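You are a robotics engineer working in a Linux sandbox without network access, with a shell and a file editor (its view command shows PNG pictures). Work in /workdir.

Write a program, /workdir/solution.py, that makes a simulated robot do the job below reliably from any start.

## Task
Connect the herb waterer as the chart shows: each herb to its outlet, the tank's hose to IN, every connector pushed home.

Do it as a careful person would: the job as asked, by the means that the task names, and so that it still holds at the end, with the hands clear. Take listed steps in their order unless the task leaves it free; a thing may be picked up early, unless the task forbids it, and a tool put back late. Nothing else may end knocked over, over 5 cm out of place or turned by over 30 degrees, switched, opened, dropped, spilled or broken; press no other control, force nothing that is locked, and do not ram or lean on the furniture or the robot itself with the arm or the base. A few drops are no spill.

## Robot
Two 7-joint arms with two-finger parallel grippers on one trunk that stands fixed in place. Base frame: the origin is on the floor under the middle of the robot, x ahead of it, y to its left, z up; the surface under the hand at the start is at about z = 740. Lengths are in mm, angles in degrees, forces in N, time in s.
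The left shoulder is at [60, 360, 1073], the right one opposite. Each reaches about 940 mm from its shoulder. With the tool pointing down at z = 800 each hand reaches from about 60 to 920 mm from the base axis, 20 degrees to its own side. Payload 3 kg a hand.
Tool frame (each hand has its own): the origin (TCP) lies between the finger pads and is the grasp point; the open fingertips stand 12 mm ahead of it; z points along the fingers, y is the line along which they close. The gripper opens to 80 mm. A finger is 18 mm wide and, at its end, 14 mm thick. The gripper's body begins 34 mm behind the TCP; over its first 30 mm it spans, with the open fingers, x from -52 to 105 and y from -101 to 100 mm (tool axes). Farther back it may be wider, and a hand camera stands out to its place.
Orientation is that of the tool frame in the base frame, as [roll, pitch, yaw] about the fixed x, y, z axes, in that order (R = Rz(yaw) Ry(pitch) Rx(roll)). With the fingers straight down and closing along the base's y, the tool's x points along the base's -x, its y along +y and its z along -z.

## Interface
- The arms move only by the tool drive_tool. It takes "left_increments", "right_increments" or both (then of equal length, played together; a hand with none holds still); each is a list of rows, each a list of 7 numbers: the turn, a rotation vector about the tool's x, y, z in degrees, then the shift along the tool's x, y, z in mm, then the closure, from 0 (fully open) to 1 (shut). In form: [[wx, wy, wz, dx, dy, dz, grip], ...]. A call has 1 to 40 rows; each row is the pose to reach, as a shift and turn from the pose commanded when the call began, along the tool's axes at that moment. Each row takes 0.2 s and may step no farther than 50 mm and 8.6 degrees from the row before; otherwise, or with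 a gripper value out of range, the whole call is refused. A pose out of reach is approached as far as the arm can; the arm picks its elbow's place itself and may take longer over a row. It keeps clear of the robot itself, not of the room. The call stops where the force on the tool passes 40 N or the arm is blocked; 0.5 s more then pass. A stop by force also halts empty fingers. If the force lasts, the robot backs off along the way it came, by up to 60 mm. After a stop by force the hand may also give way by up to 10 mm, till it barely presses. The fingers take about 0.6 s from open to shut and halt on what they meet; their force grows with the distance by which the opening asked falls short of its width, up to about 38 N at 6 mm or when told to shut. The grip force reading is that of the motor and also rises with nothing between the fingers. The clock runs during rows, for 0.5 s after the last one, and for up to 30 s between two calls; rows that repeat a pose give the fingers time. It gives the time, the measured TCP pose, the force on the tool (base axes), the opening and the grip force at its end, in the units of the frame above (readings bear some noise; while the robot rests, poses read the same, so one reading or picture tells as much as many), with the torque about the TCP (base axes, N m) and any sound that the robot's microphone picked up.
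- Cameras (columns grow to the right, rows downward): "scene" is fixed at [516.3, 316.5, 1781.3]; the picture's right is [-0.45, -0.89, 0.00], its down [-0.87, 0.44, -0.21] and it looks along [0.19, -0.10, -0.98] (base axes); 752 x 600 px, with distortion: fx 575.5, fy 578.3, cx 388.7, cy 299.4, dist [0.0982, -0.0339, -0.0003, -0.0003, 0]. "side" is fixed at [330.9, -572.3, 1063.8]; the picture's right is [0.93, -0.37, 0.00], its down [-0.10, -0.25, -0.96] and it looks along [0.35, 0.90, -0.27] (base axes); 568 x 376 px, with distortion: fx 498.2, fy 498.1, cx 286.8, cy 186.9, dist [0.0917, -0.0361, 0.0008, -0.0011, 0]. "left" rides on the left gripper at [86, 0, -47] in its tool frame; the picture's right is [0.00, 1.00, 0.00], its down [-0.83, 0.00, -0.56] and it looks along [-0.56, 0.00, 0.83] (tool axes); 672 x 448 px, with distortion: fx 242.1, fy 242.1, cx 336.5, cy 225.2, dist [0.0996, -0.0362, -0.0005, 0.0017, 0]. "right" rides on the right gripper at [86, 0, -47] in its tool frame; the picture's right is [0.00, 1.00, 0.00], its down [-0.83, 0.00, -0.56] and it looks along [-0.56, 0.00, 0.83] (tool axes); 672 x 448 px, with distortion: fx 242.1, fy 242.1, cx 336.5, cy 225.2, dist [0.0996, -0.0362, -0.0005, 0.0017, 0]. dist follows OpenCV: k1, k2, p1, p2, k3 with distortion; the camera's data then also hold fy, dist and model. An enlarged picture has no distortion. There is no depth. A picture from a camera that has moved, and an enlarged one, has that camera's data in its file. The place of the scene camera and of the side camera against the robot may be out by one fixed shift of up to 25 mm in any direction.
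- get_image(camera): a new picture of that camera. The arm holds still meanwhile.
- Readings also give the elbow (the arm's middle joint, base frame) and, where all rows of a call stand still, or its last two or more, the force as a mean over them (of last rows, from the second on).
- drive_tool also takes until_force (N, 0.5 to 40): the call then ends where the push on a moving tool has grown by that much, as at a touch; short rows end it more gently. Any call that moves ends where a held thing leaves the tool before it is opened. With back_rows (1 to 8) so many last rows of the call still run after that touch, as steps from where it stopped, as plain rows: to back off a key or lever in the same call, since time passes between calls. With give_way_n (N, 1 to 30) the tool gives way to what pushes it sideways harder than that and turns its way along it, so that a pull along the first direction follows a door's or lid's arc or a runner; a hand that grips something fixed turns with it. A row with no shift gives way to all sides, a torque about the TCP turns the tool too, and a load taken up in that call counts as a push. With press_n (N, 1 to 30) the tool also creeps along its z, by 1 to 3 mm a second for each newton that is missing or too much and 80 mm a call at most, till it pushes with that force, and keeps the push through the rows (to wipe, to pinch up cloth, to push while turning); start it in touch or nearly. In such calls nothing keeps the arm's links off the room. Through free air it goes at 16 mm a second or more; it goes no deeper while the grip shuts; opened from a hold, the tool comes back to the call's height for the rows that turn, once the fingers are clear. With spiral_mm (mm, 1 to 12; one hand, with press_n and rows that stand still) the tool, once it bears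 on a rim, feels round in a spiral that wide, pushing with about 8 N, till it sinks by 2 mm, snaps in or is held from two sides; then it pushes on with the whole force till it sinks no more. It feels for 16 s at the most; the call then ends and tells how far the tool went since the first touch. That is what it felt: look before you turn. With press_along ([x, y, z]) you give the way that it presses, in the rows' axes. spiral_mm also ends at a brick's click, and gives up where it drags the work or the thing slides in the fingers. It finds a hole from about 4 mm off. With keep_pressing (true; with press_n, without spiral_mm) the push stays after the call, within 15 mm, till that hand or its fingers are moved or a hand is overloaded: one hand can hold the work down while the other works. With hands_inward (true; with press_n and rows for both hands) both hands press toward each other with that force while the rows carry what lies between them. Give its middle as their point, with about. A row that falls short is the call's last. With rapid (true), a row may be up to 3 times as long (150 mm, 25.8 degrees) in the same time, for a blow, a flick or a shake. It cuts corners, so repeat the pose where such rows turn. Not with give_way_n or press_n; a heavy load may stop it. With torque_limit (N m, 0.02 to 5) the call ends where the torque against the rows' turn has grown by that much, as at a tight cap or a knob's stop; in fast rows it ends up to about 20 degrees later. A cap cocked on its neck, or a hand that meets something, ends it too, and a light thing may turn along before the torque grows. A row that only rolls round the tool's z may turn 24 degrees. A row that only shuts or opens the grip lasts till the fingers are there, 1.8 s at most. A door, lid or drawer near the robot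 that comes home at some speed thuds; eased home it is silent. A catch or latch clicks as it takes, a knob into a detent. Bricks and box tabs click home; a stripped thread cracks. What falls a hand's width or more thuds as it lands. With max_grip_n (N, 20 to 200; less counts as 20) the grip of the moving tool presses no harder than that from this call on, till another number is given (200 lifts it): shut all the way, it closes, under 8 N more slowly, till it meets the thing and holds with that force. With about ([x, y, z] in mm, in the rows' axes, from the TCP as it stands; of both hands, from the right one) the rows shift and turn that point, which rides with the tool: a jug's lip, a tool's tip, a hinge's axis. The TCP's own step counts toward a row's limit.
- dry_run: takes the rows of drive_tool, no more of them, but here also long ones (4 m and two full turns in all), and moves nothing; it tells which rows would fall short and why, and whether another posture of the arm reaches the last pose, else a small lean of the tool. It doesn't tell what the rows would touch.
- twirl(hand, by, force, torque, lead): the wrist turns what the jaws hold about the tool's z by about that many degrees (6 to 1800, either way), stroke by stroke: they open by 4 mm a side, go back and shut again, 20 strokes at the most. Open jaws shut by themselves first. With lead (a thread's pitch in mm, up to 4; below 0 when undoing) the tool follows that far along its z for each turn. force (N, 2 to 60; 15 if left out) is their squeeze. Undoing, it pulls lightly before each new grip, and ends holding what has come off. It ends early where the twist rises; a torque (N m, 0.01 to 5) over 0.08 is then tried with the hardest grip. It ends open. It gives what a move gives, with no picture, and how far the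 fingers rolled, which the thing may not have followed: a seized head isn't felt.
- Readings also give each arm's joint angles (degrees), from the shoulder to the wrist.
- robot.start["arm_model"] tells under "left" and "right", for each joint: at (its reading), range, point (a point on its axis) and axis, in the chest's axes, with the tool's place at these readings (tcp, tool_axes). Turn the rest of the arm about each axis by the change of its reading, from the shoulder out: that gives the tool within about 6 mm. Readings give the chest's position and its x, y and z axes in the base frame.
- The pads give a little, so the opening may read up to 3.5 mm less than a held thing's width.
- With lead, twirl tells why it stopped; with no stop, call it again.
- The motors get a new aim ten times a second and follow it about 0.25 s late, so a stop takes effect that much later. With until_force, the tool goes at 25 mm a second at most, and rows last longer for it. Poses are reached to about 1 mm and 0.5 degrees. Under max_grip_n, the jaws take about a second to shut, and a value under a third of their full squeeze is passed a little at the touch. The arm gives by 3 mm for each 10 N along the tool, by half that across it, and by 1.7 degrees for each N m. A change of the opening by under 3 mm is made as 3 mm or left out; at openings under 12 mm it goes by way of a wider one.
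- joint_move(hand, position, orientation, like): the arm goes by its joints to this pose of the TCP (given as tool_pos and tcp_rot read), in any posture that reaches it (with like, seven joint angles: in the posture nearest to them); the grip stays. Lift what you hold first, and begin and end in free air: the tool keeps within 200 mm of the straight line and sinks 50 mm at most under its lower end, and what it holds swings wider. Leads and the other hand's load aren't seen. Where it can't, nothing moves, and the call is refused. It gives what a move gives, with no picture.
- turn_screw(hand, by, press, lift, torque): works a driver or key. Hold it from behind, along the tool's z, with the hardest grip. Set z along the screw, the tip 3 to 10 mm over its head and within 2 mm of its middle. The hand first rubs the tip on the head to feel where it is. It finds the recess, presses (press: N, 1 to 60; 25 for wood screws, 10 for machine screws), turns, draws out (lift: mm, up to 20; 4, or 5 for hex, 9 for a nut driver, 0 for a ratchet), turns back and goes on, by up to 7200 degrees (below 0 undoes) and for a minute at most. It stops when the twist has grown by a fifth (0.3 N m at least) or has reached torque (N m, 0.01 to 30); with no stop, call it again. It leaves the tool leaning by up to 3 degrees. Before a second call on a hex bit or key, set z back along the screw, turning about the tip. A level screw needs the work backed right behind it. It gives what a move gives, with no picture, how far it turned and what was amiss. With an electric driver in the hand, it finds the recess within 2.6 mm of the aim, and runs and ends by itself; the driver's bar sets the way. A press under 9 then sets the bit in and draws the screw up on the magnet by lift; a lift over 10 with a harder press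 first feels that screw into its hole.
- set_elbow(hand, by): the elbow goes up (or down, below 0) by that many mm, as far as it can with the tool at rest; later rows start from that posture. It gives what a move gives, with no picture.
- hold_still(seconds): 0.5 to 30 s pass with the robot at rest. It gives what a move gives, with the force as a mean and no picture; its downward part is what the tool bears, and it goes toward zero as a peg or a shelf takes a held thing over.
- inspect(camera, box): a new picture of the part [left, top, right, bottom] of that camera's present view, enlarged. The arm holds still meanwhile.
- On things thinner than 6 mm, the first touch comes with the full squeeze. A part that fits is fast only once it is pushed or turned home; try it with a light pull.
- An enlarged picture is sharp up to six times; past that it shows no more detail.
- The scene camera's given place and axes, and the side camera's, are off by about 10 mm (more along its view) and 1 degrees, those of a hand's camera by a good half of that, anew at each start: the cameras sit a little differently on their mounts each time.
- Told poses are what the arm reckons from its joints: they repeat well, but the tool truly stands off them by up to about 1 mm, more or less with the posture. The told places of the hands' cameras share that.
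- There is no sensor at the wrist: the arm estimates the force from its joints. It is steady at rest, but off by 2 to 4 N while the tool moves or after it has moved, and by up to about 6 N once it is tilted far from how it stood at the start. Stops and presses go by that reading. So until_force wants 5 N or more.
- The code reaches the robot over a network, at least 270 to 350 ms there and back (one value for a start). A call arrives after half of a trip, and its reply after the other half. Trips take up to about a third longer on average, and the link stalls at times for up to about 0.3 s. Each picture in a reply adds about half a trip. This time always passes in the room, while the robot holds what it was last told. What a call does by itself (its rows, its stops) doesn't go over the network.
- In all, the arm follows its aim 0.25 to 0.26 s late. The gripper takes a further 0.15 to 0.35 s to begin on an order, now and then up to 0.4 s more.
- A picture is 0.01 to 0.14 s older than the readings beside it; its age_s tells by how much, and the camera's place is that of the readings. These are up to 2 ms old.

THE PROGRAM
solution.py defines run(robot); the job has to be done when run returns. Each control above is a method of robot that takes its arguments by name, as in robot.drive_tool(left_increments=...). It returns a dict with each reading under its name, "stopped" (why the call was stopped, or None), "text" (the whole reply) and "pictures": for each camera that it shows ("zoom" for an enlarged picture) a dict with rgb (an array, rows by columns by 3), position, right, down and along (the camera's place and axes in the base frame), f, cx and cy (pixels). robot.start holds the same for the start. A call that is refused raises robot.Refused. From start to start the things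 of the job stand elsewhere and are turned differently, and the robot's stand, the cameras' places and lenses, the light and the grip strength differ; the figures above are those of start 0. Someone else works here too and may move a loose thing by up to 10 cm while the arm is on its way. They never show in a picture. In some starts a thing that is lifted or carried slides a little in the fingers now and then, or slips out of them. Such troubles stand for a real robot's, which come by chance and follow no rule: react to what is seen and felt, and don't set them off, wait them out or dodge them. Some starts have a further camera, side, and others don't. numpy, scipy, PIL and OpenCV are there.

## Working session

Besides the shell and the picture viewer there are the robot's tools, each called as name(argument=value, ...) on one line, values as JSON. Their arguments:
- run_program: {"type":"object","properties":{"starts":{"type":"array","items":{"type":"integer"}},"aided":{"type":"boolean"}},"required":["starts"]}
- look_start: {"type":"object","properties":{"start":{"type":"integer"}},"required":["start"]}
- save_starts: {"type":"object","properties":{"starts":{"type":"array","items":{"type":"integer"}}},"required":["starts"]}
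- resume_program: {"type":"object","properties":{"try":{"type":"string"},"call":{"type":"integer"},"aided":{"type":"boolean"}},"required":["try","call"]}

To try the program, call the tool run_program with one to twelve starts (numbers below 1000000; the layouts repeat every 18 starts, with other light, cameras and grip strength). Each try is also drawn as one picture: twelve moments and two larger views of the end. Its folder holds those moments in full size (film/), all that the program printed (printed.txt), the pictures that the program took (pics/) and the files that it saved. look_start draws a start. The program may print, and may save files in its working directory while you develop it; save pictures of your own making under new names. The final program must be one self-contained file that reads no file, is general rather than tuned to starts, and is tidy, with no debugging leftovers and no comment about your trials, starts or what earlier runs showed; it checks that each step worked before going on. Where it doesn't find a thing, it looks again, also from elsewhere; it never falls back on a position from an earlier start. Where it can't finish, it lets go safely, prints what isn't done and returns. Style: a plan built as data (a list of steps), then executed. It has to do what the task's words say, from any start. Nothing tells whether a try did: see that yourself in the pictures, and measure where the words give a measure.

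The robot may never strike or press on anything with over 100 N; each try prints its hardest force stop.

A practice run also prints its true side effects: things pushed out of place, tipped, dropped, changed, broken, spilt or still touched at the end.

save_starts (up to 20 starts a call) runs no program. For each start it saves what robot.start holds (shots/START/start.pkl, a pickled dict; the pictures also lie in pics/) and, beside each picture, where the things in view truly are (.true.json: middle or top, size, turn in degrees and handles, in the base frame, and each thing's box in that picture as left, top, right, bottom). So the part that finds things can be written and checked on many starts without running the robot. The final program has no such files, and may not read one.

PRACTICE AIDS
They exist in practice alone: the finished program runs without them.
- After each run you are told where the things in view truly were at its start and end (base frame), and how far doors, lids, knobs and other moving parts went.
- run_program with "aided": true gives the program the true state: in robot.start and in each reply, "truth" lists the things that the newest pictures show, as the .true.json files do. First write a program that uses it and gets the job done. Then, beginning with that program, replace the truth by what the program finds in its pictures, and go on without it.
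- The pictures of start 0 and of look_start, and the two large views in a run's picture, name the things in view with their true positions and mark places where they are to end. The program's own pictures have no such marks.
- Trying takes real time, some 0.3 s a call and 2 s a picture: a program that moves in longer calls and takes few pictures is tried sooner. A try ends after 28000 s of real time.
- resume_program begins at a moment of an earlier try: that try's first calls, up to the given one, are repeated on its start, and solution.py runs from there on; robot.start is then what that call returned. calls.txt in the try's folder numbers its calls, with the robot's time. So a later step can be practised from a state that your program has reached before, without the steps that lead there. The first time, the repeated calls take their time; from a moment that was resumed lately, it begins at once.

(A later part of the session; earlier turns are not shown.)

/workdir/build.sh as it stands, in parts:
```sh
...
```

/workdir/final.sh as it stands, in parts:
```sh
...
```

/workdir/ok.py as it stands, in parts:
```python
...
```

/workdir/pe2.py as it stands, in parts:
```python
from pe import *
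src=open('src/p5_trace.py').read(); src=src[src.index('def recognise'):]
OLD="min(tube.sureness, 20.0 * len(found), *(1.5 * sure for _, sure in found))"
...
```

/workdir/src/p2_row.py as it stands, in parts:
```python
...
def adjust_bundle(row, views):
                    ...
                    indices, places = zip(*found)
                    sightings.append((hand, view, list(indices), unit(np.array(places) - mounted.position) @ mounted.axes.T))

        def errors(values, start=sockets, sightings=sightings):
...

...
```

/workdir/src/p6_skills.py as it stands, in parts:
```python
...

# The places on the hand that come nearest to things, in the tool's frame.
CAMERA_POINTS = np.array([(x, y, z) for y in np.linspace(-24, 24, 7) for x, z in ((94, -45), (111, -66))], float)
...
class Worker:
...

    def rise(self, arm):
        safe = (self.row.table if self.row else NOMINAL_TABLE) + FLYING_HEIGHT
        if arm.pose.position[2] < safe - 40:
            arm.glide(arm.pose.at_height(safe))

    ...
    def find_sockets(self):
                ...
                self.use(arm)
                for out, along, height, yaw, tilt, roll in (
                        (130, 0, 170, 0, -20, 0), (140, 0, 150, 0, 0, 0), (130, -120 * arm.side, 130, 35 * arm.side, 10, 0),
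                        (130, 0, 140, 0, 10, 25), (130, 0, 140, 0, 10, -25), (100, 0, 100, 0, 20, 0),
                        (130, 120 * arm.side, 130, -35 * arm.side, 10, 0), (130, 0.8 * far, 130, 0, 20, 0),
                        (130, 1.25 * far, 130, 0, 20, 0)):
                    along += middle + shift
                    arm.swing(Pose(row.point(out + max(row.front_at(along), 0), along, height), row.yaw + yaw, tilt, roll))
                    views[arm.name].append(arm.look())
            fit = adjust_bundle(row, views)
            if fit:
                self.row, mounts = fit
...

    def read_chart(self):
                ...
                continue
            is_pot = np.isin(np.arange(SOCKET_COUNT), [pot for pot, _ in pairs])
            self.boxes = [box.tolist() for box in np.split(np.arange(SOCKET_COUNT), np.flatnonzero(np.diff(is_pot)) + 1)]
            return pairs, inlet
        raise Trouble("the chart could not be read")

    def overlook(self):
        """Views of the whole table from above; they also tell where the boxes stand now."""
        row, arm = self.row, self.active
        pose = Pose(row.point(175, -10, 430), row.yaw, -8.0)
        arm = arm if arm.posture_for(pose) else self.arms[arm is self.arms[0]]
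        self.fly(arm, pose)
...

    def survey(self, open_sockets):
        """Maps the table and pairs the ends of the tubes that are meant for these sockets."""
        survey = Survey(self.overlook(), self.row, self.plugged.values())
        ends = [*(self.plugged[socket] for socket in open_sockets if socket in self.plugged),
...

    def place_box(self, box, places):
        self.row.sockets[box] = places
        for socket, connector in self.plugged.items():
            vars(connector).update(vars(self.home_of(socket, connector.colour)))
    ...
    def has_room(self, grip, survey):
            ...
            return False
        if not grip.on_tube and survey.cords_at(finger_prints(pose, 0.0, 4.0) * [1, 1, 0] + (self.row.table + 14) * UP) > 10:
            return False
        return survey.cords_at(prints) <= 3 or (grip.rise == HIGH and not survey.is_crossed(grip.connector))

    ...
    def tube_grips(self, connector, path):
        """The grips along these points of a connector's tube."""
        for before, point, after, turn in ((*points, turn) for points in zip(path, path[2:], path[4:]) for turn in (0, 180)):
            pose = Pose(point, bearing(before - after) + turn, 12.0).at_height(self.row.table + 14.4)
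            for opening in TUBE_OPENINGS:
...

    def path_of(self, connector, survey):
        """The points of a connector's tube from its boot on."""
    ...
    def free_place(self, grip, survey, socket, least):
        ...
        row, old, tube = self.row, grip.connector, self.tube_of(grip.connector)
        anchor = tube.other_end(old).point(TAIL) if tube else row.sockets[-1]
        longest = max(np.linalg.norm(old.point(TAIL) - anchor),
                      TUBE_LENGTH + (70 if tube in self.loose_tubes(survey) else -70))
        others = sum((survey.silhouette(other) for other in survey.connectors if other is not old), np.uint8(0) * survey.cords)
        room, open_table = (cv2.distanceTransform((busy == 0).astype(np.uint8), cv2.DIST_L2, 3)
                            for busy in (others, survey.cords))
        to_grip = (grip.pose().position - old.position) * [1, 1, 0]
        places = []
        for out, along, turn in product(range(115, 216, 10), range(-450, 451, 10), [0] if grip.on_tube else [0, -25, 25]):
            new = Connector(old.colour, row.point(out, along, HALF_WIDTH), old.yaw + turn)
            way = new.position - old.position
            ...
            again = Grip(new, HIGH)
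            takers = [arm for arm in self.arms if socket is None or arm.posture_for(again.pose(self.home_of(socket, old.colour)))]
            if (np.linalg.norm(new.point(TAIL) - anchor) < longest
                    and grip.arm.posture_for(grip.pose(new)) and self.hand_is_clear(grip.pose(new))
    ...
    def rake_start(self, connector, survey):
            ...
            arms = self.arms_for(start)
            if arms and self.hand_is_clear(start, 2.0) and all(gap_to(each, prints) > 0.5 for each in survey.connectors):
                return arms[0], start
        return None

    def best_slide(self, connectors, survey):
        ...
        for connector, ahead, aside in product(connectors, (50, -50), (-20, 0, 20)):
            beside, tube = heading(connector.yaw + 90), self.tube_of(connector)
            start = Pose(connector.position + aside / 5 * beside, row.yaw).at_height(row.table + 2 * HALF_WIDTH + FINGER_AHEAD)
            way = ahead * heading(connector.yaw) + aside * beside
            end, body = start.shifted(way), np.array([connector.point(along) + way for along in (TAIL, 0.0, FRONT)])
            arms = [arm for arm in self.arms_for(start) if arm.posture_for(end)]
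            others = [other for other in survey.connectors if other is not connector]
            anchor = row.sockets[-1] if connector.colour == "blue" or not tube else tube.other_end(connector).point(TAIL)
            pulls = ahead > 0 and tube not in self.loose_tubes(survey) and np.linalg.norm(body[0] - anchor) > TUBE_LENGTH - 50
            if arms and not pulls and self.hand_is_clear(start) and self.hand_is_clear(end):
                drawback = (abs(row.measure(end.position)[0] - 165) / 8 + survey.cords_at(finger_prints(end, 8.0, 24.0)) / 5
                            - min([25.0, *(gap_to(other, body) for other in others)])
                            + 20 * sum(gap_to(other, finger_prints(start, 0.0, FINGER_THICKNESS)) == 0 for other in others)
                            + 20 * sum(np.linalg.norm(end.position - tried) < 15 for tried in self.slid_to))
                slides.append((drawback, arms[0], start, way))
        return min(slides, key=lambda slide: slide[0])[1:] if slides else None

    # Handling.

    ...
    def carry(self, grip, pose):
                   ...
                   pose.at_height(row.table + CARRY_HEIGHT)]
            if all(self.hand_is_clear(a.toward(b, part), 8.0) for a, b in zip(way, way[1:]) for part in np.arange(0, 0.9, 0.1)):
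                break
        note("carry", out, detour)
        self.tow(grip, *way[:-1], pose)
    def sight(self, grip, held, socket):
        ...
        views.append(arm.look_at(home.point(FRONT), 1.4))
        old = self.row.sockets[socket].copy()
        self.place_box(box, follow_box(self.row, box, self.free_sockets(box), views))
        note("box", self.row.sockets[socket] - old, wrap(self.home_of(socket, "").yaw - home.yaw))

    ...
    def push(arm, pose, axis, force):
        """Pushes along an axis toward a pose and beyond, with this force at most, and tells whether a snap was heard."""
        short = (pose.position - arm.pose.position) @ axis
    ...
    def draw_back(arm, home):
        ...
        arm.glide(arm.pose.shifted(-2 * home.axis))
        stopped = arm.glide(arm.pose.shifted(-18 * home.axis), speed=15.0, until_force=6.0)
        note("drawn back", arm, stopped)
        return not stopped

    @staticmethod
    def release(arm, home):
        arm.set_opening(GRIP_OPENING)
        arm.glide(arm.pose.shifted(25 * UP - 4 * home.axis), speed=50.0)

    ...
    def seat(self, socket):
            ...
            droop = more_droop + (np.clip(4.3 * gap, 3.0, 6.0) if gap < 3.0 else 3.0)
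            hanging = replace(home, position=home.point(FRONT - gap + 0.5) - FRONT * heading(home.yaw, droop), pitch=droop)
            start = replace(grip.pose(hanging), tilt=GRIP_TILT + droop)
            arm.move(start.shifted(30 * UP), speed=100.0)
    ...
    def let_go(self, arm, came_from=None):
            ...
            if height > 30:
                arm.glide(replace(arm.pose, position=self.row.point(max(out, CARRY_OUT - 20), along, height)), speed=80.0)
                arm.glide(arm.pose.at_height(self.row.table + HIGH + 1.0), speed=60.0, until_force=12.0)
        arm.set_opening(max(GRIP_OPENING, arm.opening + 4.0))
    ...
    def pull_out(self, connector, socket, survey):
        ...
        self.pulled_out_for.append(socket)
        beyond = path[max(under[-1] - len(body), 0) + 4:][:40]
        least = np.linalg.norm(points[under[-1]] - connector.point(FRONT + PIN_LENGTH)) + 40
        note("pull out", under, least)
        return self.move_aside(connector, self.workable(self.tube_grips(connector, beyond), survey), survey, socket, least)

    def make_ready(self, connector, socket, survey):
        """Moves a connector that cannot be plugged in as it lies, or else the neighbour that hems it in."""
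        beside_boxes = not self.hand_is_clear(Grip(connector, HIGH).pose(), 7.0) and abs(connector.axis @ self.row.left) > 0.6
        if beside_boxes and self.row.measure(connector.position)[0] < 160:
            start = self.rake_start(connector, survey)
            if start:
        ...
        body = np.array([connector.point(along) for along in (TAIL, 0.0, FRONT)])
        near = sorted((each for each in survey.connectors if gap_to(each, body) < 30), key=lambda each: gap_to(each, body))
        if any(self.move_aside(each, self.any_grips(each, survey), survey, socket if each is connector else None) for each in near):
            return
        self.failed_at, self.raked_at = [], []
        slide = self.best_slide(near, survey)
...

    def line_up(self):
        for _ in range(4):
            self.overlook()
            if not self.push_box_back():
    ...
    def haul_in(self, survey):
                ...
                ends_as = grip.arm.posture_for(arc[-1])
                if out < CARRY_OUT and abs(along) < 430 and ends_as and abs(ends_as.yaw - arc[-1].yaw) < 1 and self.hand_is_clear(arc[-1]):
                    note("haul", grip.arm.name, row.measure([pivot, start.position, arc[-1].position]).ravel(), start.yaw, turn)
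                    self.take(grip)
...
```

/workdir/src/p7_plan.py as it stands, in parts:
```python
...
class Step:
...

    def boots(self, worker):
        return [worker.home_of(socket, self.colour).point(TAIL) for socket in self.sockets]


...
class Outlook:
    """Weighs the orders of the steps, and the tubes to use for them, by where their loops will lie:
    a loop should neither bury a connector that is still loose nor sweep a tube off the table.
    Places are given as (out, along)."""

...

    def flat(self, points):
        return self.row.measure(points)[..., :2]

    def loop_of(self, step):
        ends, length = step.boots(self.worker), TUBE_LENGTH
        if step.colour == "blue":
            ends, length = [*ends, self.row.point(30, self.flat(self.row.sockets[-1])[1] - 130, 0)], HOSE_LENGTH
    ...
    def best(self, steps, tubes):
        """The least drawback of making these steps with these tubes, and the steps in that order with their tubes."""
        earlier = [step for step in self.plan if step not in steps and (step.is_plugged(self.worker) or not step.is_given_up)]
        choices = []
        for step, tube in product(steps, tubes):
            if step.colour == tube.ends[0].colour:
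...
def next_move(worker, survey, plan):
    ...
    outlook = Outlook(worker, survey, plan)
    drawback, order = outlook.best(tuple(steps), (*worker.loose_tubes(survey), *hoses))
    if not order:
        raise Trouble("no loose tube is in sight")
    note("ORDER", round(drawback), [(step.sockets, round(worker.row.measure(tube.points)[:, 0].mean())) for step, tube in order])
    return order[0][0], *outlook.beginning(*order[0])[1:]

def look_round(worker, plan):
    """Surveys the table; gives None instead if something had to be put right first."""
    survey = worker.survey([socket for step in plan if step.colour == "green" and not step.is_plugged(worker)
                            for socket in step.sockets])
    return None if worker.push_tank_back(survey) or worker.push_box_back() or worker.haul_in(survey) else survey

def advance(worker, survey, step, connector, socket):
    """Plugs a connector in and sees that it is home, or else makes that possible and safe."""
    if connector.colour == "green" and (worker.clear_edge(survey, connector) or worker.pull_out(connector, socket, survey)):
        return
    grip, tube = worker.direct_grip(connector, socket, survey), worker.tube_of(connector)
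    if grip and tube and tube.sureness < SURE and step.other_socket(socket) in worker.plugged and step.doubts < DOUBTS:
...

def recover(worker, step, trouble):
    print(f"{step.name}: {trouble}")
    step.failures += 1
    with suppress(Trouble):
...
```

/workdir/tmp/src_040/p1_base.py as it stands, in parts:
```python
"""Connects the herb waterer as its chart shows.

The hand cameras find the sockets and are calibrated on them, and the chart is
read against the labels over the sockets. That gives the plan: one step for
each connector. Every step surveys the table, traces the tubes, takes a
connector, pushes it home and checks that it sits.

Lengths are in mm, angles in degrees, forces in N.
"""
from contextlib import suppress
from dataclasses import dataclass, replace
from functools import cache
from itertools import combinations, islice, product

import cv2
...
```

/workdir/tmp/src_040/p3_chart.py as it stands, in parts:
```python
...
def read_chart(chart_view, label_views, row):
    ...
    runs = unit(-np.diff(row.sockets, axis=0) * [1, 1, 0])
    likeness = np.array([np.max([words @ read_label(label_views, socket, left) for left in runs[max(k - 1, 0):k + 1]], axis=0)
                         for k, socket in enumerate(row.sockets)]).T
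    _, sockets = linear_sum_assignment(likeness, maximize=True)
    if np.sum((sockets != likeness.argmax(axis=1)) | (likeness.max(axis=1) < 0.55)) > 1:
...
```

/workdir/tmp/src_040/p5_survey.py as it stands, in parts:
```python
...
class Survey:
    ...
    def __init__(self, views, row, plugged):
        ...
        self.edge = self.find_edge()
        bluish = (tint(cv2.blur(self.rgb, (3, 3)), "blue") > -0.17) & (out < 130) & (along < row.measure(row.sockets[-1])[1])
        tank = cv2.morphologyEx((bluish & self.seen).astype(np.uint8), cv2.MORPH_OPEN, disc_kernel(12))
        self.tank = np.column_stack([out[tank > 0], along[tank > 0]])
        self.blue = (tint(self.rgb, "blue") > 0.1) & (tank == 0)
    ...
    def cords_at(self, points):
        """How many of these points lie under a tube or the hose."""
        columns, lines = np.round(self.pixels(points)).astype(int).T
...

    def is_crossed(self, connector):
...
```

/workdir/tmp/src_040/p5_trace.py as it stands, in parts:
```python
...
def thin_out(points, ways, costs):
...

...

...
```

```bash
cd /workdir && cat > /tmp/e3.py <<'EOF'
from ed import edit
edit('src/p1_base.py',
(('"""Connects the herb waterer', 'from contextlib'), '''"""Connects the herb waterer as its chart shows.

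The hand cameras find the sockets and are calibrated on them, and the chart is
read against the labels over the sockets. That gives the plan: a list with one
step for each line of the chart. Before each move the table is surveyed and the
tubes are traced from end to end. A connector that lies free is taken, pushed
home and looked at; one that does not is first raked out or laid elsewhere.
At the end every connector is checked once more.

Lengths are in mm, angles in degrees, forces in N. Places on the table are also
given as (out, along, height): from the boxes' front toward the robot, to the
left, and over the table.
"""
'''))
edit('src/p2_row.py',
('''                    sightings.append((hand, view, list(indices), unit(np.array(places) - mounted.position) @ mounted.axes.T))
''','''                    rays = unit(np.array(places) - mounted.position) @ mounted.axes.T
                    sightings.append((hand, view, list(indices), rays))
'''))
edit('src/p3_chart.py',
('''    likeness = np.array([np.max([words @ read_label(label_views, socket, left) for left in runs[max(k - 1, 0):k + 1]], axis=0)
                         for k, socket in enumerate(row.sockets)]).T
''','''    labels = [[read_label(label_views, socket, left) for left in runs[max(index - 1, 0):index + 1]]
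              for index, socket in enumerate(row.sockets)]
    likeness = np.column_stack([(words @ np.transpose(readings)).max(axis=1) for readings in labels])
'''))
edit('src/p5_survey.py',
('''        bluish = (tint(cv2.blur(self.rgb, (3, 3)), "blue") > -0.17) & (out < 130) & (along < row.measure(row.sockets[-1])[1])
        tank = cv2.morphologyEx((bluish & self.seen).astype(np.uint8), cv2.MORPH_OPEN, disc_kernel(12))
''','''        beside_pots = self.seen & (out < 130) & (along < row.measure(row.sockets[-1])[1])
        bluish = tint(cv2.blur(self.rgb, (3, 3)), "blue") > -0.17
        tank = cv2.morphologyEx((bluish & beside_pots).astype(np.uint8), cv2.MORPH_OPEN, disc_kernel(12))
'''),
('''        columns, lines = np.round(self.pixels(points)).astype(int).T
        return int(self.cords[np.clip(lines, 0, len(self.cords) - 1), np.clip(columns, 0, self.cords.shape[1] - 1)].sum())
''','''        pixels = np.clip(np.round(self.pixels(points)).astype(int), 0, np.array(self.cords.shape[::-1]) - 1)
        return int(self.cords[pixels[:, 1], pixels[:, 0]].sum())
'''))
edit('src/p5_trace.py',
('''        return np.round(np.column_stack([points[states, :2] / size, ways[states] / angle])).astype(np.int64) @ [1 << 32, 1 << 16, 1]
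''','''        indices = np.round(np.column_stack([points[states, :2] / size, ways[states] / angle]))
        return indices.astype(np.int64) @ [1 << 32, 1 << 16, 1]
'''),
('''            tubes.append(Tube((ends[a], ends[b]), without.min(initial=totals.min() + NO_PATH) - totals.min(), paths[a, b]))
''','''            sureness = without.min(initial=totals.min() + NO_PATH) - totals.min()
            tubes.append(Tube((ends[a], ends[b]), sureness, paths[a, b]))
'''),
('''def path_to(state, history):
''','''def path_to(state, history):
    """The points that led the search to one of its latest states."""
'''))
edit('src/p6_skills.py',
('''# The places on the hand that come''','''# Where the table is surveyed from; the later places serve after a failure.
VIEWPOINTS = ((175, -10, 430), (190, -70, 420), (160, 50, 420))

# The places on the hand that come'''),
('''                for out, along, height, yaw, tilt, roll in (
                        (130, 0, 170, 0, -20, 0), (140, 0, 150, 0, 0, 0), (130, -120 * arm.side, 130, 35 * arm.side, 10, 0),
                        (130, 0, 140, 0, 10, 25), (130, 0, 140, 0, 10, -25), (100, 0, 100, 0, 20, 0),
                        (130, 120 * arm.side, 130, -35 * arm.side, 10, 0), (130, 0.8 * far, 130, 0, 20, 0),
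                        (130, 1.25 * far, 130, 0, 20, 0)):
                    along += middle + shift
                    arm.swing(Pose(row.point(out + max(row.front_at(along), 0), along, height), row.yaw + yaw, tilt, roll))
''','''                for out, along, height, yaw, tilt, roll in (
                        (130, 0, 170, 0, -20, 0), (140, 0, 150, 0, 0, 0),
                        (130, -120 * arm.side, 130, 35 * arm.side, 10, 0),
                        (130, 0, 140, 0, 10, 25), (130, 0, 140, 0, 10, -25), (100, 0, 100, 0, 20, 0),
                        (130, 120 * arm.side, 130, -35 * arm.side, 10, 0),
                        (130, 0.8 * far, 130, 0, 20, 0), (130, 1.25 * far, 130, 0, 20, 0)):
                    along += middle + shift
                    place = row.point(out + max(row.front_at(along), 0), along, height)
                    arm.swing(Pose(place, row.yaw + yaw, tilt, roll))
'''),
('''            is_pot = np.isin(np.arange(SOCKET_COUNT), [pot for pot, _ in pairs])
            self.boxes = [box.tolist() for box in np.split(np.arange(SOCKET_COUNT), np.flatnonzero(np.diff(is_pot)) + 1)]
''','''            pots = {pot for pot, _ in pairs}
            self.boxes = [list(box) for _, box in groupby(range(SOCKET_COUNT), key=lambda socket: socket in pots)]
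'''),
('''    def overlook(self):''','''    def overlook(self, attempt=0):'''),
('''        pose = Pose(row.point(175, -10, 430), row.yaw, -8.0)
''','''        pose = Pose(row.point(*VIEWPOINTS[attempt % len(VIEWPOINTS)]), row.yaw, -8.0)
'''),
('''    def survey(self, open_sockets):''','''    def survey(self, open_sockets, attempt):'''),
('''Survey(self.overlook(), self.row''','''Survey(self.overlook(attempt), self.row'''),
('''    def place_box(self, box, places):
''','''    def place_box(self, box, places):
        """Notes new places for a box's sockets, and so for the connectors in them."""
'''),
('''        if not grip.on_tube and survey.cords_at(finger_prints(pose, 0.0, 4.0) * [1, 1, 0] + (self.row.table + 14) * UP) > 10:
            return False
''','''        between = finger_prints(pose, 0.0, 4.0) * [1, 1, 0] + (self.row.table + 14) * UP
        if not grip.on_tube and survey.cords_at(between) > 10:
            return False
'''),
('''        for before, point, after, turn in ((*points, turn) for points in zip(path, path[2:], path[4:]) for turn in (0, 180)):
''','''        for (before, point, after), turn in product(zip(path, path[2:], path[4:]), (0, 180)):
'''),
('''        others = sum((survey.silhouette(other) for other in survey.connectors if other is not old), np.uint8(0) * survey.cords)
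''','''        others = sum((survey.silhouette(other) for other in survey.connectors if other is not old),
                     np.zeros(survey.cords.shape, np.uint8))
'''),
('''        places = []
        for out, along, turn in product(range(115, 216, 10), range(-450, 451, 10), [0] if grip.on_tube else [0, -25, 25]):
''','''        places, turns = [], [0] if grip.on_tube else [0, -25, 25]
        for out, along, turn in product(range(115, 216, 10), range(-450, 451, 10), turns):
'''),
('''            takers = [arm for arm in self.arms if socket is None or arm.posture_for(again.pose(self.home_of(socket, old.colour)))]
''','''            takers = self.arms if socket is None else self.arms_for(again.pose(self.home_of(socket, old.colour)))
'''),
('''            if arms and self.hand_is_clear(start, 2.0) and all(gap_to(each, prints) > 0.5 for each in survey.connectors):
                return arms[0], start
''','''            is_free = all(gap_to(each, prints) > 0.5 for each in survey.connectors)
            if arms and is_free and self.hand_is_clear(start, 2.0):
                return arms[0], start
'''),
(('''            beside, tube = heading(connector.yaw + 90)''','''                slides.append('''),
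'''            beside, tube = heading(connector.yaw + 90), self.tube_of(connector)
            start = Pose(connector.position + aside / 5 * beside, row.yaw)
            start = start.at_height(row.table + 2 * HALF_WIDTH + FINGER_AHEAD)
            way = ahead * heading(connector.yaw) + aside * beside
            end, body = start.shifted(way), np.array([connector.point(along) + way for along in (TAIL, 0.0, FRONT)])
            arms = [arm for arm in self.arms_for(start) if arm.posture_for(end)]
            others = [other for other in survey.connectors if other is not connector]
            pulls = (ahead > 0 and tube not in self.loose_tubes(survey)
                     and np.linalg.norm(body[0] - self.far_end(connector)) > TUBE_LENGTH - 50)
            if arms and not pulls and self.hand_is_clear(start) and self.hand_is_clear(end):
                tips = finger_prints(start, 0.0, FINGER_THICKNESS)
                drawback = (abs(row.measure(end.position)[0] - 165) / 8
                            + survey.cords_at(finger_prints(end, 8.0, 24.0)) / 5
                            - min([25.0, *(gap_to(other, body) for other in others)])
                            + 20 * sum(gap_to(other, tips) == 0 for other in others)
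                            + 20 * sum(np.linalg.norm(end.position - tried) < 15 for tried in self.slid_to))
'''),
('''        anchor = tube.other_end(old).point(TAIL) if tube else row.sockets[-1]
''','''        anchor = self.far_end(old)
'''),
('''    def path_of(self, connector, survey):''','''    def far_end(self, connector):
        """Where a connector's tube ends; for the hose, a place beside the tank."""
        tube = self.tube_of(connector)
        return tube.other_end(connector).point(TAIL) if tube else self.row.sockets[-1]

    def path_of(self, connector, survey):'''),
('''            if all(self.hand_is_clear(a.toward(b, part), 8.0) for a, b in zip(way, way[1:]) for part in np.arange(0, 0.9, 0.1)):
''','''            if all(self.hand_is_clear(a.toward(b, part), 8.0)
                   for a, b in zip(way, way[1:]) for part in np.arange(0, 0.9, 0.1)):
'''),
('''        old = self.row.sockets[socket].copy()
''',''),
('''self.row.sockets[socket] - old, wrap''','''self.row.sockets[socket] - home.point(FRONT), wrap'''),
('''"""Pushes along an axis toward a pose and beyond, with this force at most, and tells whether a snap was heard."""''',
 '''"""Pushes along an axis to a pose and beyond, with this force at most; tells whether a snap was heard."""'''),
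('''        stopped = arm.glide(arm.pose.shifted(-18 * home.axis), speed=15.0, until_force=6.0)
        note("drawn back", arm, stopped)
        return not stopped
''','''        note("draw back", arm)
        return not arm.glide(arm.pose.shifted(-18 * home.axis), speed=15.0, until_force=6.0)
'''),
('''    def release(arm, home):
''','''    def release(arm, home):
        """Lets go of a plugged connector."""
'''),
('''            hanging = replace(home, position=home.point(FRONT - gap + 0.5) - FRONT * heading(home.yaw, droop), pitch=droop)
''','''            face = home.point(FRONT - gap + 0.5)
            hanging = replace(home, position=face - FRONT * heading(home.yaw, droop), pitch=droop)
'''),
('''                arm.glide(replace(arm.pose, position=self.row.point(max(out, CARRY_OUT - 20), along, height)), speed=80.0)
''','''                over_table = self.row.point(max(out, CARRY_OUT - 20), along, height)
                arm.glide(replace(arm.pose, position=over_table), speed=80.0)
'''),
('''        beyond = path[max(under[-1] - len(body), 0) + 4:][:40]
''','''        grips = self.tube_grips(connector, path[max(under[-1] - len(body), 0) + 4:][:40])
'''),
('''self.workable(self.tube_grips(connector, beyond), survey), survey, socket, least)''','''self.workable(grips, survey), survey, socket, least)'''),
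('''        beside_boxes = not self.hand_is_clear(Grip(connector, HIGH).pose(), 7.0) and abs(connector.axis @ self.row.left) > 0.6
        if beside_boxes and self.row.measure(connector.position)[0] < 160:
''','''        beside_boxes = abs(connector.axis @ self.row.left) > 0.6 and self.row.measure(connector.position)[0] < 160
        if beside_boxes and not self.hand_is_clear(Grip(connector, HIGH).pose(), 7.0):
'''),
('''        near = sorted((each for each in survey.connectors if gap_to(each, body) < 30), key=lambda each: gap_to(each, body))
        if any(self.move_aside(each, self.any_grips(each, survey), survey, socket if each is connector else None) for each in near):
            return
''','''        near = [each for each in survey.connectors if gap_to(each, body) < 30]
        for each in sorted(near, key=lambda each: gap_to(each, body)):
            if self.move_aside(each, self.any_grips(each, survey), survey, socket if each is connector else None):
                return
'''),
('''    def line_up(self):
''','''    def line_up(self):
        """Looks where the boxes stand, and pushes those back that are out of line."""
'''),
('''                if out < CARRY_OUT and abs(along) < 430 and ends_as and abs(ends_as.yaw - arc[-1].yaw) < 1 and self.hand_is_clear(arc[-1]):
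''','''                in_reach = ends_as and abs(ends_as.yaw - arc[-1].yaw) < 1
                if out < CARRY_OUT and abs(along) < 430 and in_reach and self.hand_is_clear(arc[-1]):
'''),
('''    def rise(self, arm):
''','''    def rise(self, arm):
        """Raises a hand that is too low to swing."""
'''),
)
edit('src/p1_base.py', ('from itertools import combinations, islice, product','from itertools import combinations, groupby, islice, product'))
edit('src/p7_plan.py',
('''        earlier = [step for step in self.plan if step not in steps and (step.is_plugged(self.worker) or not step.is_given_up)]
''','''        earlier = [step for step in self.plan
                   if step not in steps and (step.is_plugged(self.worker) or not step.is_given_up)]
'''),
('''    drawback, order = outlook.best(''','''    _, order = outlook.best('''),
('''note("ORDER", round(drawback),''','''note("ORDER", round(_),'''),
('''def look_round(worker, plan):''','''def look_round(worker, plan, attempt):'''),
('''                            for socket in step.sockets])
''','''                            for socket in step.sockets], attempt)
'''),
('''look_round(worker, plan)
''','''look_round(worker, plan, step.failures)
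'''),
('''    if connector.colour == "green" and (worker.clear_edge(survey, connector) or worker.pull_out(connector, socket, survey)):
        return
''','''    if step.colour == "green" and (worker.clear_edge(survey, connector) or worker.pull_out(connector, socket, survey)):
        return
'''),
('''def recover(worker, step, trouble):
''','''def recover(worker, step, trouble):
    """Counts a failure and frees the hand for the next attempt."""
'''),
('''    def loop_of(self, step):
''','''    def loop_of(self, step):
        """The line along which a step's tube will lie once it is plugged in."""
'''),
('''    def boots(self, worker):
''','''    def boots(self, worker):
        """Where the tube will leave its plugged connectors."""
'''),
('''    a loop should neither bury a connector that is still loose nor sweep a tube off the table.
    Places are given as (out, along)."""''','''    a loop should neither bury a connector that is still loose nor sweep a tube off the table."""'''),
('''    def flat(self, points):
''','''    def flat(self, points):
        """Points as (out, along)."""
'''),
)
EOF
PYTHONPATH=. python /tmp/e3.py; sh final.sh; sed -i 's/w.overlook=lambda: views; S=w.survey(\(.*\))$/w.overlook=lambda a=0: views; S=w.survey(\1,0)/' t4.py; cat > t14.py <<'EOF'
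from t4 import *
r=Run('044_start240')
for k in (1,4,9): decide(r,k)
row=Row(r.notes['sockets']); V=r.views('read_chart'); print(read_chart(V[0],V[1:],row))
EOF
tail -5 t4.py; python t14.py | cut -c1-200
```

```text
2108 final.py
    r=Run(sys.argv[1]); ims=[]; tubes=[]
    ks=list(map(int,sys.argv[2:])) or range(len(groups(r,'overlook')))
    for k in ks:
        w,S=decide(r,k,tubes,ims); tubes=w.tubes
    save('tmp/a.png',mont(ims,2))
1 plugged [] n 11 edge 274 sure [47, 43, 25, 25, 42] unp 0 tank [  23. -398.] t 5.0
    ORDER 307 [((4, 10), 70), ((8,), 48), ((0, 5), 114), ((1, 7), 162), ((2, 3), 245), ((6, 9), 181)]
   -> pot 5 to outlet 2  10 [ 104.3 -340.6    7.6] 264 None t 0.2
4 plugged [] n 11 edge 279 sure [44, 23, 32, 23, 37] unp 0 tank [  18. -401.] t 4.9
    ORDER 282 [((4, 10), 78), ((8,), 52), ((1, 7), 191), ((0, 5), 126), ((2, 3), 222), ((6, 9), 172)]
   -> pot 5 to outlet 2  10 [ 102.8 -345.7    7.6] 263 None t 0.2
9 plugged [8] n 10 edge 278 sure [18, 44, 31, 31, 18] unp 0 tank [  16. -401.] t 4.8
    ORDER 213 [((1, 7), 114), ((4, 10), 130), ((6, 9), 222), ((2, 3), 195), ((0, 5), 172)]
   -> pot 2 to outlet 5  1 [ 47.2 278.1   7.5] 78 None t 0.1
([(0, 5), (1, 7), (2, 3), (9, 6), (10, 4)], 8)
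```

```bash
cd /workdir && cat > ex.py <<'EOF'
_overlook = Worker.overlook
_N = [0]
def overlook(self, attempt=0):
    _N[0] += 1
    return _overlook(self, 1 + _N[0] % 2)
Worker.overlook = overlook
EOF
cat src/p*.py src/dev_tail.py ex.py > solution.py; rm -rf tmp/src_045 && cp -r src tmp/src_045; cat > chk.py <<'EOF'
# pairs check from the last truth in a dev log
import pickle,sys,glob,numpy as np
for d in sorted(x for a in sys.argv[1:] for x in glob.glob('runs/'+a+'*')):
    L=pickle.load(open(d+'/log.pkl','rb')); S=L['log'][-1]['sockets']
    T=[e['truth'] for e in L['log'] if e['tag']=='overlook' and e['truth']][-5]
    out=[]
    for i,t in enumerate(T):
        if t['name']=='black tube':
            cs=[np.array(c['centre']) for c in T[i+1:i+3] if c['name']=='green connector']
            out.append(tuple(sorted(int(np.abs(S[:,1]-c[1]).argmin()) if abs(c[2]-780)<3 else -1 for c in cs)))
    print(d,sorted(out)==[(0,5),(1,7),(2,3),(4,10),(6,9)] or sorted(out))
EOF
python chk.py 044
```

```text
runs/044_start235 True
runs/044_start236 True
runs/044_start237 True
runs/044_start238 True
runs/044_start239 True
runs/044_start240 True
```

run_program(starts=[241,242,243,244,245,246], aided=true)

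```text
start 241: the program ran to its end; ended at 1046 s after 543 calls; force stops 1, the hardest at 40 N; side effects: none; picture: runs/045_start241/film.png
truly, at the start (base frame, mm): black tube middle [439.0, -22.0, 743.0]; green connector middle [450.0, 274.0, 748.0], turned 166.0 degrees; green connector middle [428.0, -319.0, 748.0], turned 173.0 degrees; black tube middle [489.0, 147.0, 743.0]; green connector middle [484.0, 444.0, 748.0], turned 168.0 degrees; green connector middle [494.0, -150.0, 748.0], turned 176.0 degrees; black tube middle [592.0, -32.0, 744.0]; green connector middle [660.0, 255.0, 748.0], turned -107.0 degrees; green connector middle [556.0, -326.0, 748.0], turned 161.0 degrees; black tube middle [593.0, 125.0, 743.0]; green connector middle [636.0, 419.0, 748.0], turned 133.0 degrees; green connector middle [552.0, -169.0, 748.0], turned 92.0 degrees; black tube middle [599.0, 59.0, 745.0]; green connector middle [647.0, 351.0, 748.0], turned 143.0 degrees; green connector middle [507.0, -219.0, 749.0], turned -120.0 degrees; blue hose middle [612.0, -189.0, 745.0]
truly, at the end (base frame, mm): black tube middle [515.0, 185.0, 760.0]; green connector middle [668.0, 234.0, 780.0], turned -152.0 degrees; green connector middle [668.0, 149.0, 780.0], turned 170.0 degrees; black tube middle [542.0, 242.0, 758.0]; green connector middle [668.0, 434.0, 780.0], turned -33.0 degrees; green connector middle [668.0, 73.0, 780.0], turned -103.0 degrees; black tube middle [539.0, -54.0, 759.0]; green connector middle [668.0, 111.0, 780.0], turned -88.0 degrees; green connector middle [668.0, -235.0, 780.0], turned -147.0 degrees; black tube middle [518.0, -36.0, 758.0]; green connector middle [668.0, 35.0, 780.0], turned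 -90.0 degrees; green connector middle [668.0, -135.0, 780.0], turned -91.0 degrees; black tube middle [538.0, 152.0, 755.0]; green connector middle [668.0, 334.0, 780.0], turned 10.0 degrees; green connector middle [668.0, -3.0, 780.0], turned 159.0 degrees; blue hose middle [584.0, -203.0, 751.0]
pot 5 to outlet 2 (from the left): the left hand's opening of 0.0 mm shows a bad grip
All connectors are home.

start 242: the program ran to its end; ended at 1109 s after 554 calls; force stops 1, the hardest at 40 N; side effects: none; picture: runs/045_start242/film.png
truly, at the start (base frame, mm): black tube middle [554.0, 168.0, 743.0]; green connector middle [531.0, 464.0, 748.0], turned 171.0 degrees; green connector middle [578.0, -127.0, 748.0], turned 180.0 degrees; black tube middle [617.0, 350.0, 743.0]; green connector middle [642.0, 645.0, 748.0], turned 160.0 degrees; green connector middle [589.0, 54.0, 748.0], turned 167.0 degrees; black tube middle [624.0, 204.0, 744.0]; green connector middle [604.0, 499.0, 748.0], turned -78.0 degrees; green connector middle [628.0, -93.0, 748.0], turned 172.0 degrees; black tube middle [648.0, 266.0, 743.0]; green connector middle [651.0, 563.0, 748.0], turned 166.0 degrees; green connector middle [645.0, -31.0, 748.0], turned 175.0 degrees; black tube middle [700.0, 204.0, 743.0]; green connector middle [707.0, 501.0, 748.0], turned 168.0 degrees; green connector middle [693.0, -93.0, 748.0], turned 174.0 degrees; blue hose middle [716.0, -49.0, 745.0]
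truly, at the end (base frame, mm): black tube middle [657.0, 266.0, 764.0]; green connector middle [768.0, 398.0, 780.0], turned 36.0 degrees; green connector middle [768.0, 299.0, 780.0], turned 116.0 degrees; black tube middle [650.0, 306.0, 769.0]; green connector middle [768.0, 498.0, 780.0], turned 21.0 degrees; green connector middle [768.0, 147.0, 780.0], turned 162.0 degrees; black tube middle [638.0, 157.0, 760.0]; green connector middle [768.0, 186.0, 780.0], turned -90.0 degrees; green connector middle [768.0, 14.0, 780.0], turned 162.0 degrees; black tube middle [653.0, 387.0, 757.0]; green connector middle [768.0, 598.0, 780.0], turned -15.0 degrees; green connector middle [768.0, 223.0, 780.0], turned -92.0 degrees; black tube middle [640.0, 91.0, 755.0]; green connector middle [768.0, 262.0, 780.0], turned 17.0 degrees; green connector middle [768.0, -86.0, 780.0], turned 175.0 degrees; blue hose middle [692.0, -61.0, 752.0]
All connectors are home.

start 243: the program ran to its end; ended at 1198 s after 662 calls; force stops 4, the hardest at 40 N; side effects: hw tube a on the floor; hw tube b on the floor; picture: runs/045_start243/film.png
truly, at the start (base frame, mm): black tube middle [335.0, -6.0, 743.0]; green connector middle [339.0, 291.0, 748.0], turned 167.0 degrees; green connector middle [331.0, -303.0, 748.0], turned 175.0 degrees; black tube middle [437.0, 196.0, 743.0]; green connector middle [492.0, 485.0, 748.0], turned 176.0 degrees; green connector middle [379.0, -94.0, 748.0], turned 165.0 degrees; black tube middle [430.0, -27.0, 744.0]; green connector middle [408.0, 266.0, 748.0], turned -76.0 degrees; green connector middle [429.0, -324.0, 748.0], turned 172.0 degrees; black tube middle [465.0, 98.0, 744.0]; green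 connector middle [439.0, 390.0, 748.0], turned -73.0 degrees; green connector middle [464.0, -198.0, 748.0], turned -180.0 degrees; black tube middle [489.0, 26.0, 743.0]; green connector middle [492.0, 323.0, 748.0], turned 166.0 degrees; green connector middle [486.0, -270.0, 748.0], turned 175.0 degrees; blue hose middle [518.0, -244.0, 745.0]
truly, at the end (base frame, mm): black tube middle [424.0, 126.0, 756.0]; green connector middle [568.0, 195.0, 780.0], turned -46.0 degrees; green connector middle [568.0, 100.0, 780.0], turned 19.0 degrees; black tube middle [294.0, 362.0, 4.0]; green connector middle [54.0, 325.0, 8.0], turned -18.0 degrees; green connector middle [332.0, 565.0, 8.0], turned 127.0 degrees; black tube middle [442.0, 140.0, 756.0]; green connector middle [568.0, 295.0, 780.0], turned 44.0 degrees; green connector middle [568.0, -52.0, 780.0], turned -134.0 degrees; black tube middle [445.0, 197.0, 756.0]; green connector middle [568.0, 394.0, 780.0], turned 20.0 degrees; green connector middle [568.0, 24.0, 780.0], turned -144.0 degrees; black tube middle [437.0, -110.0, 757.0]; green connector middle [568.0, 62.0, 780.0], turned -69.0 degrees; green connector middle [568.0, -285.0, 780.0], turned 134.0 degrees; blue hose middle [489.0, -256.0, 752.0]
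pot 4 to outlet 4 (from the left): no loose tube is in sight
pot 4 to outlet 4 (from the left): no loose tube is in sight
pot 4 to outlet 4 (from the left): no loose tube is in sight
pot 4 to outlet 4 (from the left): no loose tube is in sight
pot 4 to outlet 4 (from the left): no loose tube is in sight
pot 4 to outlet 4 (from the left): no loose tube is in sight
pot 4 to outlet 4 (from the left): no loose tube is in sight
pot 4 to outlet 4 (from the left): no loose tube is in sight
pot 4 to outlet 4 (from the left): no loose tube is in sight
pot 4 to outlet 4 (from the left): no loose tube is in sight
pot 4 to outlet 4 (from the left): no loose tube is in sight
pot 4 to outlet 4 (from the left): no loose tube is in sight
Not done: pot 4 to outlet 4 (from the left)

start 244: the program ran to its end; ended at 978 s after 510 calls; force stops 1, the hardest at 40 N; side effects: none; picture: runs/045_start244/film.png
truly, at the start (base frame, mm): black tube middle [442.0, 133.0, 743.0]; green connector middle [448.0, 429.0, 748.0], turned 148.0 degrees; green connector middle [437.0, -164.0, 748.0], turned 169.0 degrees; black tube middle [480.0, 289.0, 744.0]; green connector middle [466.0, 583.0, 748.0], turned 82.0 degrees; green connector middle [550.0, 6.0, 748.0], turned -151.0 degrees; black tube middle [491.0, 83.0, 743.0]; green connector middle [516.0, 377.0, 748.0], turned 172.0 degrees; green connector middle [475.0, -212.0, 748.0], turned 172.0 degrees; black tube middle [588.0, 217.0, 743.0]; green connector middle [622.0, 512.0, 748.0], turned 151.0 degrees; green connector middle [553.0, -77.0, 748.0], turned 144.0 degrees; black tube middle [603.0, 62.0, 743.0]; green connector middle [637.0, 356.0, 748.0], turned 155.0 degrees; green connector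 middle [568.0, -233.0, 748.0], turned 168.0 degrees; blue hose middle [605.0, -104.0, 745.0]
truly, at the end (base frame, mm): black tube middle [515.0, 284.0, 758.0]; green connector middle [668.0, 339.0, 780.0], turned 94.0 degrees; green connector middle [668.0, 252.0, 780.0], turned 149.0 degrees; black tube middle [535.0, 269.0, 758.0]; green connector middle [668.0, 439.0, 780.0], turned -88.0 degrees; green connector middle [668.0, 100.0, 780.0], turned -91.0 degrees; black tube middle [518.0, 45.0, 758.0]; green connector middle [668.0, 138.0, 780.0], turned -142.0 degrees; green connector middle [668.0, -36.0, 780.0], turned -147.0 degrees; black tube middle [541.0, 359.0, 756.0]; green connector middle [668.0, 539.0, 780.0], turned 23.0 degrees; green connector middle [668.0, 176.0, 780.0], turned -143.0 degrees; black tube middle [540.0, 39.0, 758.0]; green connector middle [668.0, 214.0, 780.0], turned -85.0 degrees; green connector middle [668.0, -136.0, 780.0], turned -142.0 degrees; blue hose middle [589.0, -112.0, 752.0]
All connectors are home.

start 245: the program ran to its end; ended at 211 s after 120 calls; force stops 0; side effects: none; picture: runs/045_start245/film.png
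truly, at the start (base frame, mm): black tube middle [564.0, 50.0, 743.0]; green connector middle [547.0, 347.0, 748.0], turned 166.0 degrees; green connector middle [582.0, -245.0, 748.0], turned 179.0 degrees; black tube middle [572.0, 176.0, 744.0]; green connector middle [573.0, 473.0, 748.0], turned 163.0 degrees; green connector middle [562.0, -120.0, 748.0], turned -96.0 degrees; black tube middle [608.0, -26.0, 744.0]; green connector middle [639.0, 269.0, 748.0], turned -66.0 degrees; green connector middle [588.0, -322.0, 748.0], turned 172.0 degrees; black tube middle [620.0, 160.0, 743.0]; green connector middle [612.0, 451.0, 748.0], turned 144.0 degrees; green connector middle [642.0, -129.0, 748.0], turned 159.0 degrees; black tube middle [695.0, 71.0, 743.0]; green connector middle [703.0, 367.0, 748.0], turned 166.0 degrees; green connector middle [686.0, -226.0, 748.0], turned 174.0 degrees; blue hose middle [699.0, -182.0, 745.0]
truly, at the end (base frame, mm): black tube middle [564.0, 50.0, 743.0]; green connector middle [547.0, 347.0, 748.0], turned 166.0 degrees; green connector middle [582.0, -245.0, 748.0], turned 179.0 degrees; black tube middle [572.0, 176.0, 744.0]; green connector middle [573.0, 473.0, 748.0], turned 163.0 degrees; green connector middle [562.0, -120.0, 748.0], turned -96.0 degrees; black tube middle [608.0, -26.0, 744.0]; green connector middle [639.0, 269.0, 748.0], turned -66.0 degrees; green connector middle [588.0, -322.0, 748.0], turned 172.0 degrees; black tube middle [620.0, 160.0, 743.0]; green connector middle [612.0, 451.0, 748.0], turned 144.0 degrees; green connector middle [642.0, -129.0, 748.0], turned 159.0 degrees; black tube middle [695.0, 71.0, 743.0]; green connector middle [703.0, 367.0, 748.0], turned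 166.0 degrees; green connector middle [686.0, -226.0, 748.0], turned 174.0 degrees; blue hose middle [699.0, -182.0, 745.0]
Not done: the views of the sockets do not agree

start 246: the program ran to its end; ended at 1124 s after 558 calls; force stops 0; side effects: none; picture: runs/045_start246/film.png
truly, at the start (base frame, mm): black tube middle [538.0, -29.0, 743.0]; green connector middle [549.0, 268.0, 748.0], turned 166.0 degrees; green connector middle [528.0, -325.0, 748.0], turned 174.0 degrees; black tube middle [577.0, 132.0, 743.0]; green connector middle [564.0, 428.0, 748.0], turned 171.0 degrees; green connector middle [589.0, -165.0, 748.0], turned 178.0 degrees; black tube middle [712.0, -58.0, 743.0]; green connector middle [745.0, 237.0, 748.0], turned 162.0 degrees; green connector middle [679.0, -353.0, 748.0], turned 169.0 degrees; black tube middle [660.0, 114.0, 744.0]; green connector middle [679.0, 410.0, 748.0], turned -2.0 degrees; green connector middle [643.0, -183.0, 748.0], turned 179.0 degrees; black tube middle [668.0, 0.0, 743.0]; green connector middle [699.0, 295.0, 748.0], turned 158.0 degrees; green connector middle [639.0, -295.0, 748.0], turned 167.0 degrees; blue hose middle [734.0, -244.0, 745.0]
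truly, at the end (base frame, mm): black tube middle [616.0, 148.0, 758.0]; green connector middle [768.0, 190.0, 780.0], turned 63.0 degrees; green connector middle [768.0, 97.0, 780.0], turned -157.0 degrees; black tube middle [618.0, -89.0, 757.0]; green connector middle [768.0, -16.0, 780.0], turned -64.0 degrees; green connector middle [767.0, -185.0, 780.0], turned -154.0 degrees; black tube middle [636.0, -109.0, 757.0]; green connector middle [767.0, 59.0, 780.0], turned 47.0 degrees; green connector middle [767.0, -285.0, 780.0], turned -171.0 degrees; black tube middle [636.0, 117.0, 758.0]; green connector middle [768.0, 290.0, 780.0], turned -89.0 degrees; green connector middle [768.0, -55.0, 780.0], turned -91.0 degrees; black tube middle [644.0, 204.0, 755.0]; green connector middle [768.0, 390.0, 780.0], turned 72.0 degrees; green connector middle [768.0, 21.0, 780.0], turned -177.0 degrees; blue hose middle [690.0, -257.0, 752.0]
All connectors are home.
```

```bash
cd /workdir; sh build.sh; python ok.py 045 | cut -c1-130; grep -v "close\|gripped\|carry\|held\|miss\|box \|gap \|push 3" runs/045_start243/events.txt | cut -c1-150 | head -50; python sv2.py 045_start243:0,1,2,3,4,5,6,7,8,9,10,11
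```

```text
045_start241 t 1042 moves 18 relay 2 rake 4 slide 0 haul 0 regrip 1 nosnap 0 | ["the left hand's opening of 0.0 mm shows a bad", '
045_start242 t 1104 moves 17 relay 3 rake 3 slide 0 haul 0 regrip 2 nosnap 1 | ['All connectors are home.']
045_start243 t 1195 moves 14 relay 0 rake 5 slide 0 haul 1 regrip 0 nosnap 0 | ['no loose tube is in sight', 'no loose tube is in 
045_start244 t 975 moves 14 relay 0 rake 3 slide 0 haul 0 regrip 3 nosnap 1 | ['All connectors are home.']
045_start245 t 193 moves 0 relay 0 rake 0 slide 0 haul 0 regrip 0 nosnap 0 | ['the views of the sockets do not agree']
045_start246 t 1120 moves 17 relay 1 rake 5 slide 0 haul 0 regrip 4 nosnap 0 | ['All connectors are home.']
[55 p31 t82] push back [0, 1, 2] 1 [27.6 18.8 11. ] 4.76
[69 p36 t114] moved [0, 1, 2] [6.  4.3 2.5 0.7 0.5 0.4]
[69 p36 t114] push back [0, 1, 2] 1 [21.5 14.5  8.5] 3.76
[83 p41 t148] moved [0, 1, 2] [14.1 10.7  7.2  1.8  1.6  1.5]
[83 p41 t148] push back [0, 1, 2] 1 [ 4.9  1.9 -0.2] 1.46
[95 p46 t180] moved [0, 1, 2] [7.6 5.  2.4 2.6 2.5 2.5]
[95 p46 t180] ORDER 222 [((4, 10), 92), ((8,), 60), ((0, 5), 115), ((1, 7), 150), ((6, 9), 245), ((2, 3), 144)]
[95 p46 t180] MOVE pot 5 to outlet 2 10 [  94.7 -309.     7.5] 268 90 [90, 90, 90, 90, 90] 11 280.00
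[95 p46 t180] rake [  79.  -305.    19.5] right
[100 p46 t202] rake stopped right [ 108.  -304.7   20.2] [-0.1 22.4  0.3] F[-0.3 -1.3  1.4] o0.0
[109 p51 t212] ORDER 225 [((4, 10), 91), ((8,), 59), ((0, 5), 114), ((1, 7), 149), ((6, 9), 244), ((2, 3), 142)]
[109 p51 t212] MOVE pot 5 to outlet 2 10 [ 121.7 -304.     7.5] 252 85 [85, 90, 90, 90, 85] 11 279.00
[139 p62 t271] MOVE pot 5 to outlet 2 4 [ 85.5 165.4   7.6] 87 75 [75, 90, 75, 90, 87] 10 279.00
[139 p62 t271] rake [ 70.2 161.4  19.5] left
[152 p67 t300] MOVE pot 5 to outlet 2 4 [132.4 166.8   7.5] 91 87 [87, 90, 90, 87, 90] 10 281.00
[183 p78 t362] ORDER 253 [((8,), 60), ((0, 5), 130), ((1, 7), 153), ((2, 3), 245), ((6, 9), 155)]
[183 p78 t362] MOVE the tank's hose t 8 [ 59.6 -55.4   7.5] 88 None [90, 90, 90, 90] 9 279.00
[183 p78 t362] rake [ 44.3 -59.4  19.5] right
[195 p83 t388] ORDER 256 [((8,), 102), ((1, 7), 155), ((0, 5), 142), ((2, 3), 244), ((6, 9), 154)]
[195 p83 t388] MOVE the tank's hose t 8 [138.8 -61.8   7.6] 106 None [90, 90, 90, 90] 9 278.00
[229 p94 t457] ORDER 264 [((1, 7), 156), ((0, 5), 140), ((2, 3), 244), ((6, 9), 154)]
[229 p94 t457] MOVE pot 2 to outlet 5 1 [170.8 231.8   7.6] 99 90 [90, 90, 90, 90] 8 279.00
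[259 p105 t516] MOVE pot 2 to outlet 5 7 [ 143.9 -233.2    7.6] 270 28 [28, 88, 90, 28] 7 280.00
[288 p116 t572] ORDER 182 [((0, 5), 138), ((2, 3), 244), ((6, 9), 170)]
[288 p116 t572] MOVE pot 1 to outlet 3 0 [131.3 357.7   7.5] 86 90 [90, 90, 90] 6 279.00
[322 p127 t639] MOVE pot 1 to outlet 3 5 [ 111.2 -130.4    7.6] 278 49 [49, 49, 90] 5 280.00
[322 p127 t639] rake [  96.2 -126.4   19.5] right
[335 p132 t664] MOVE pot 1 to outlet 3 5 [ 140.7 -133.2    7.6] 271 52 [52, 52, 90] 5 279.00
[335 p132 t664] rake [ 125.2 -129.2   19.5] right
[347 p137 t686] MOVE pot 1 to outlet 3 5 [ 169.9 -137.3    7.6] 265 53 [53, 90, 53] 5 279.00
[378 p148 t743] ORDER 115 [((2, 3), 245), ((6, 9), 172)]
[378 p148 t743] MOVE pot 3 to outlet 1 2 [240.9 251.3   7.6] 89 90 [90, 90] 4 279.00
[407 p159 t803] MOVE pot 3 to outlet 1 3 [ 250.  -309.2    7.6] 275 90 [90, 90] 3 281.00
[438 p170 t877] PRINT pot 4 to outlet 4 (from the left): no loose tube is in sight
[446 p175 t885] haul left [ 96.2 377.6   3.  227.4 116.1  35.  130.1  87.   35. ] 35.26 20
[454 p175 t907] hauled left [130.3  86.9  35.2] [55.3 12.  -0.1] F[-2.7 -0.7  0.1] o5.4
[465 p180 t919] PRINT pot 4 to outlet 4 (from the left): no loose tube is in sight
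[473 p185 t928] PRINT pot 4 to outlet 4 (from the left): no loose tube is in sight
[481 p190 t937] PRINT pot 4 to outlet 4 (from the left): no loose tube is in sight
[527 p209 t1008] PRINT pot 4 to outlet 4 (from the left): no loose tube is in sight
[535 p214 t1016] PRINT pot 4 to outlet 4 (from the left): no loose tube is in sight
[543 p219 t1024] PRINT pot 4 to outlet 4 (from the left): no loose tube is in sight
[551 p224 t1032] PRINT pot 4 to outlet 4 (from the left): no loose tube is in sight
[597 p243 t1102] PRINT pot 4 to outlet 4 (from the left): no loose tube is in sight
[605 p248 t1110] PRINT pot 4 to outlet 4 (from the left): no loose tube is in sight
[613 p253 t1118] PRINT pot 4 to outlet 4 (from the left): no loose tube is in sight
[621 p258 t1127] PRINT pot 4 to outlet 4 (from the left): no loose tube is in sight
[661 p272 t1195] PRINT Not done: pot 4 to outlet 4 (from the left)
```

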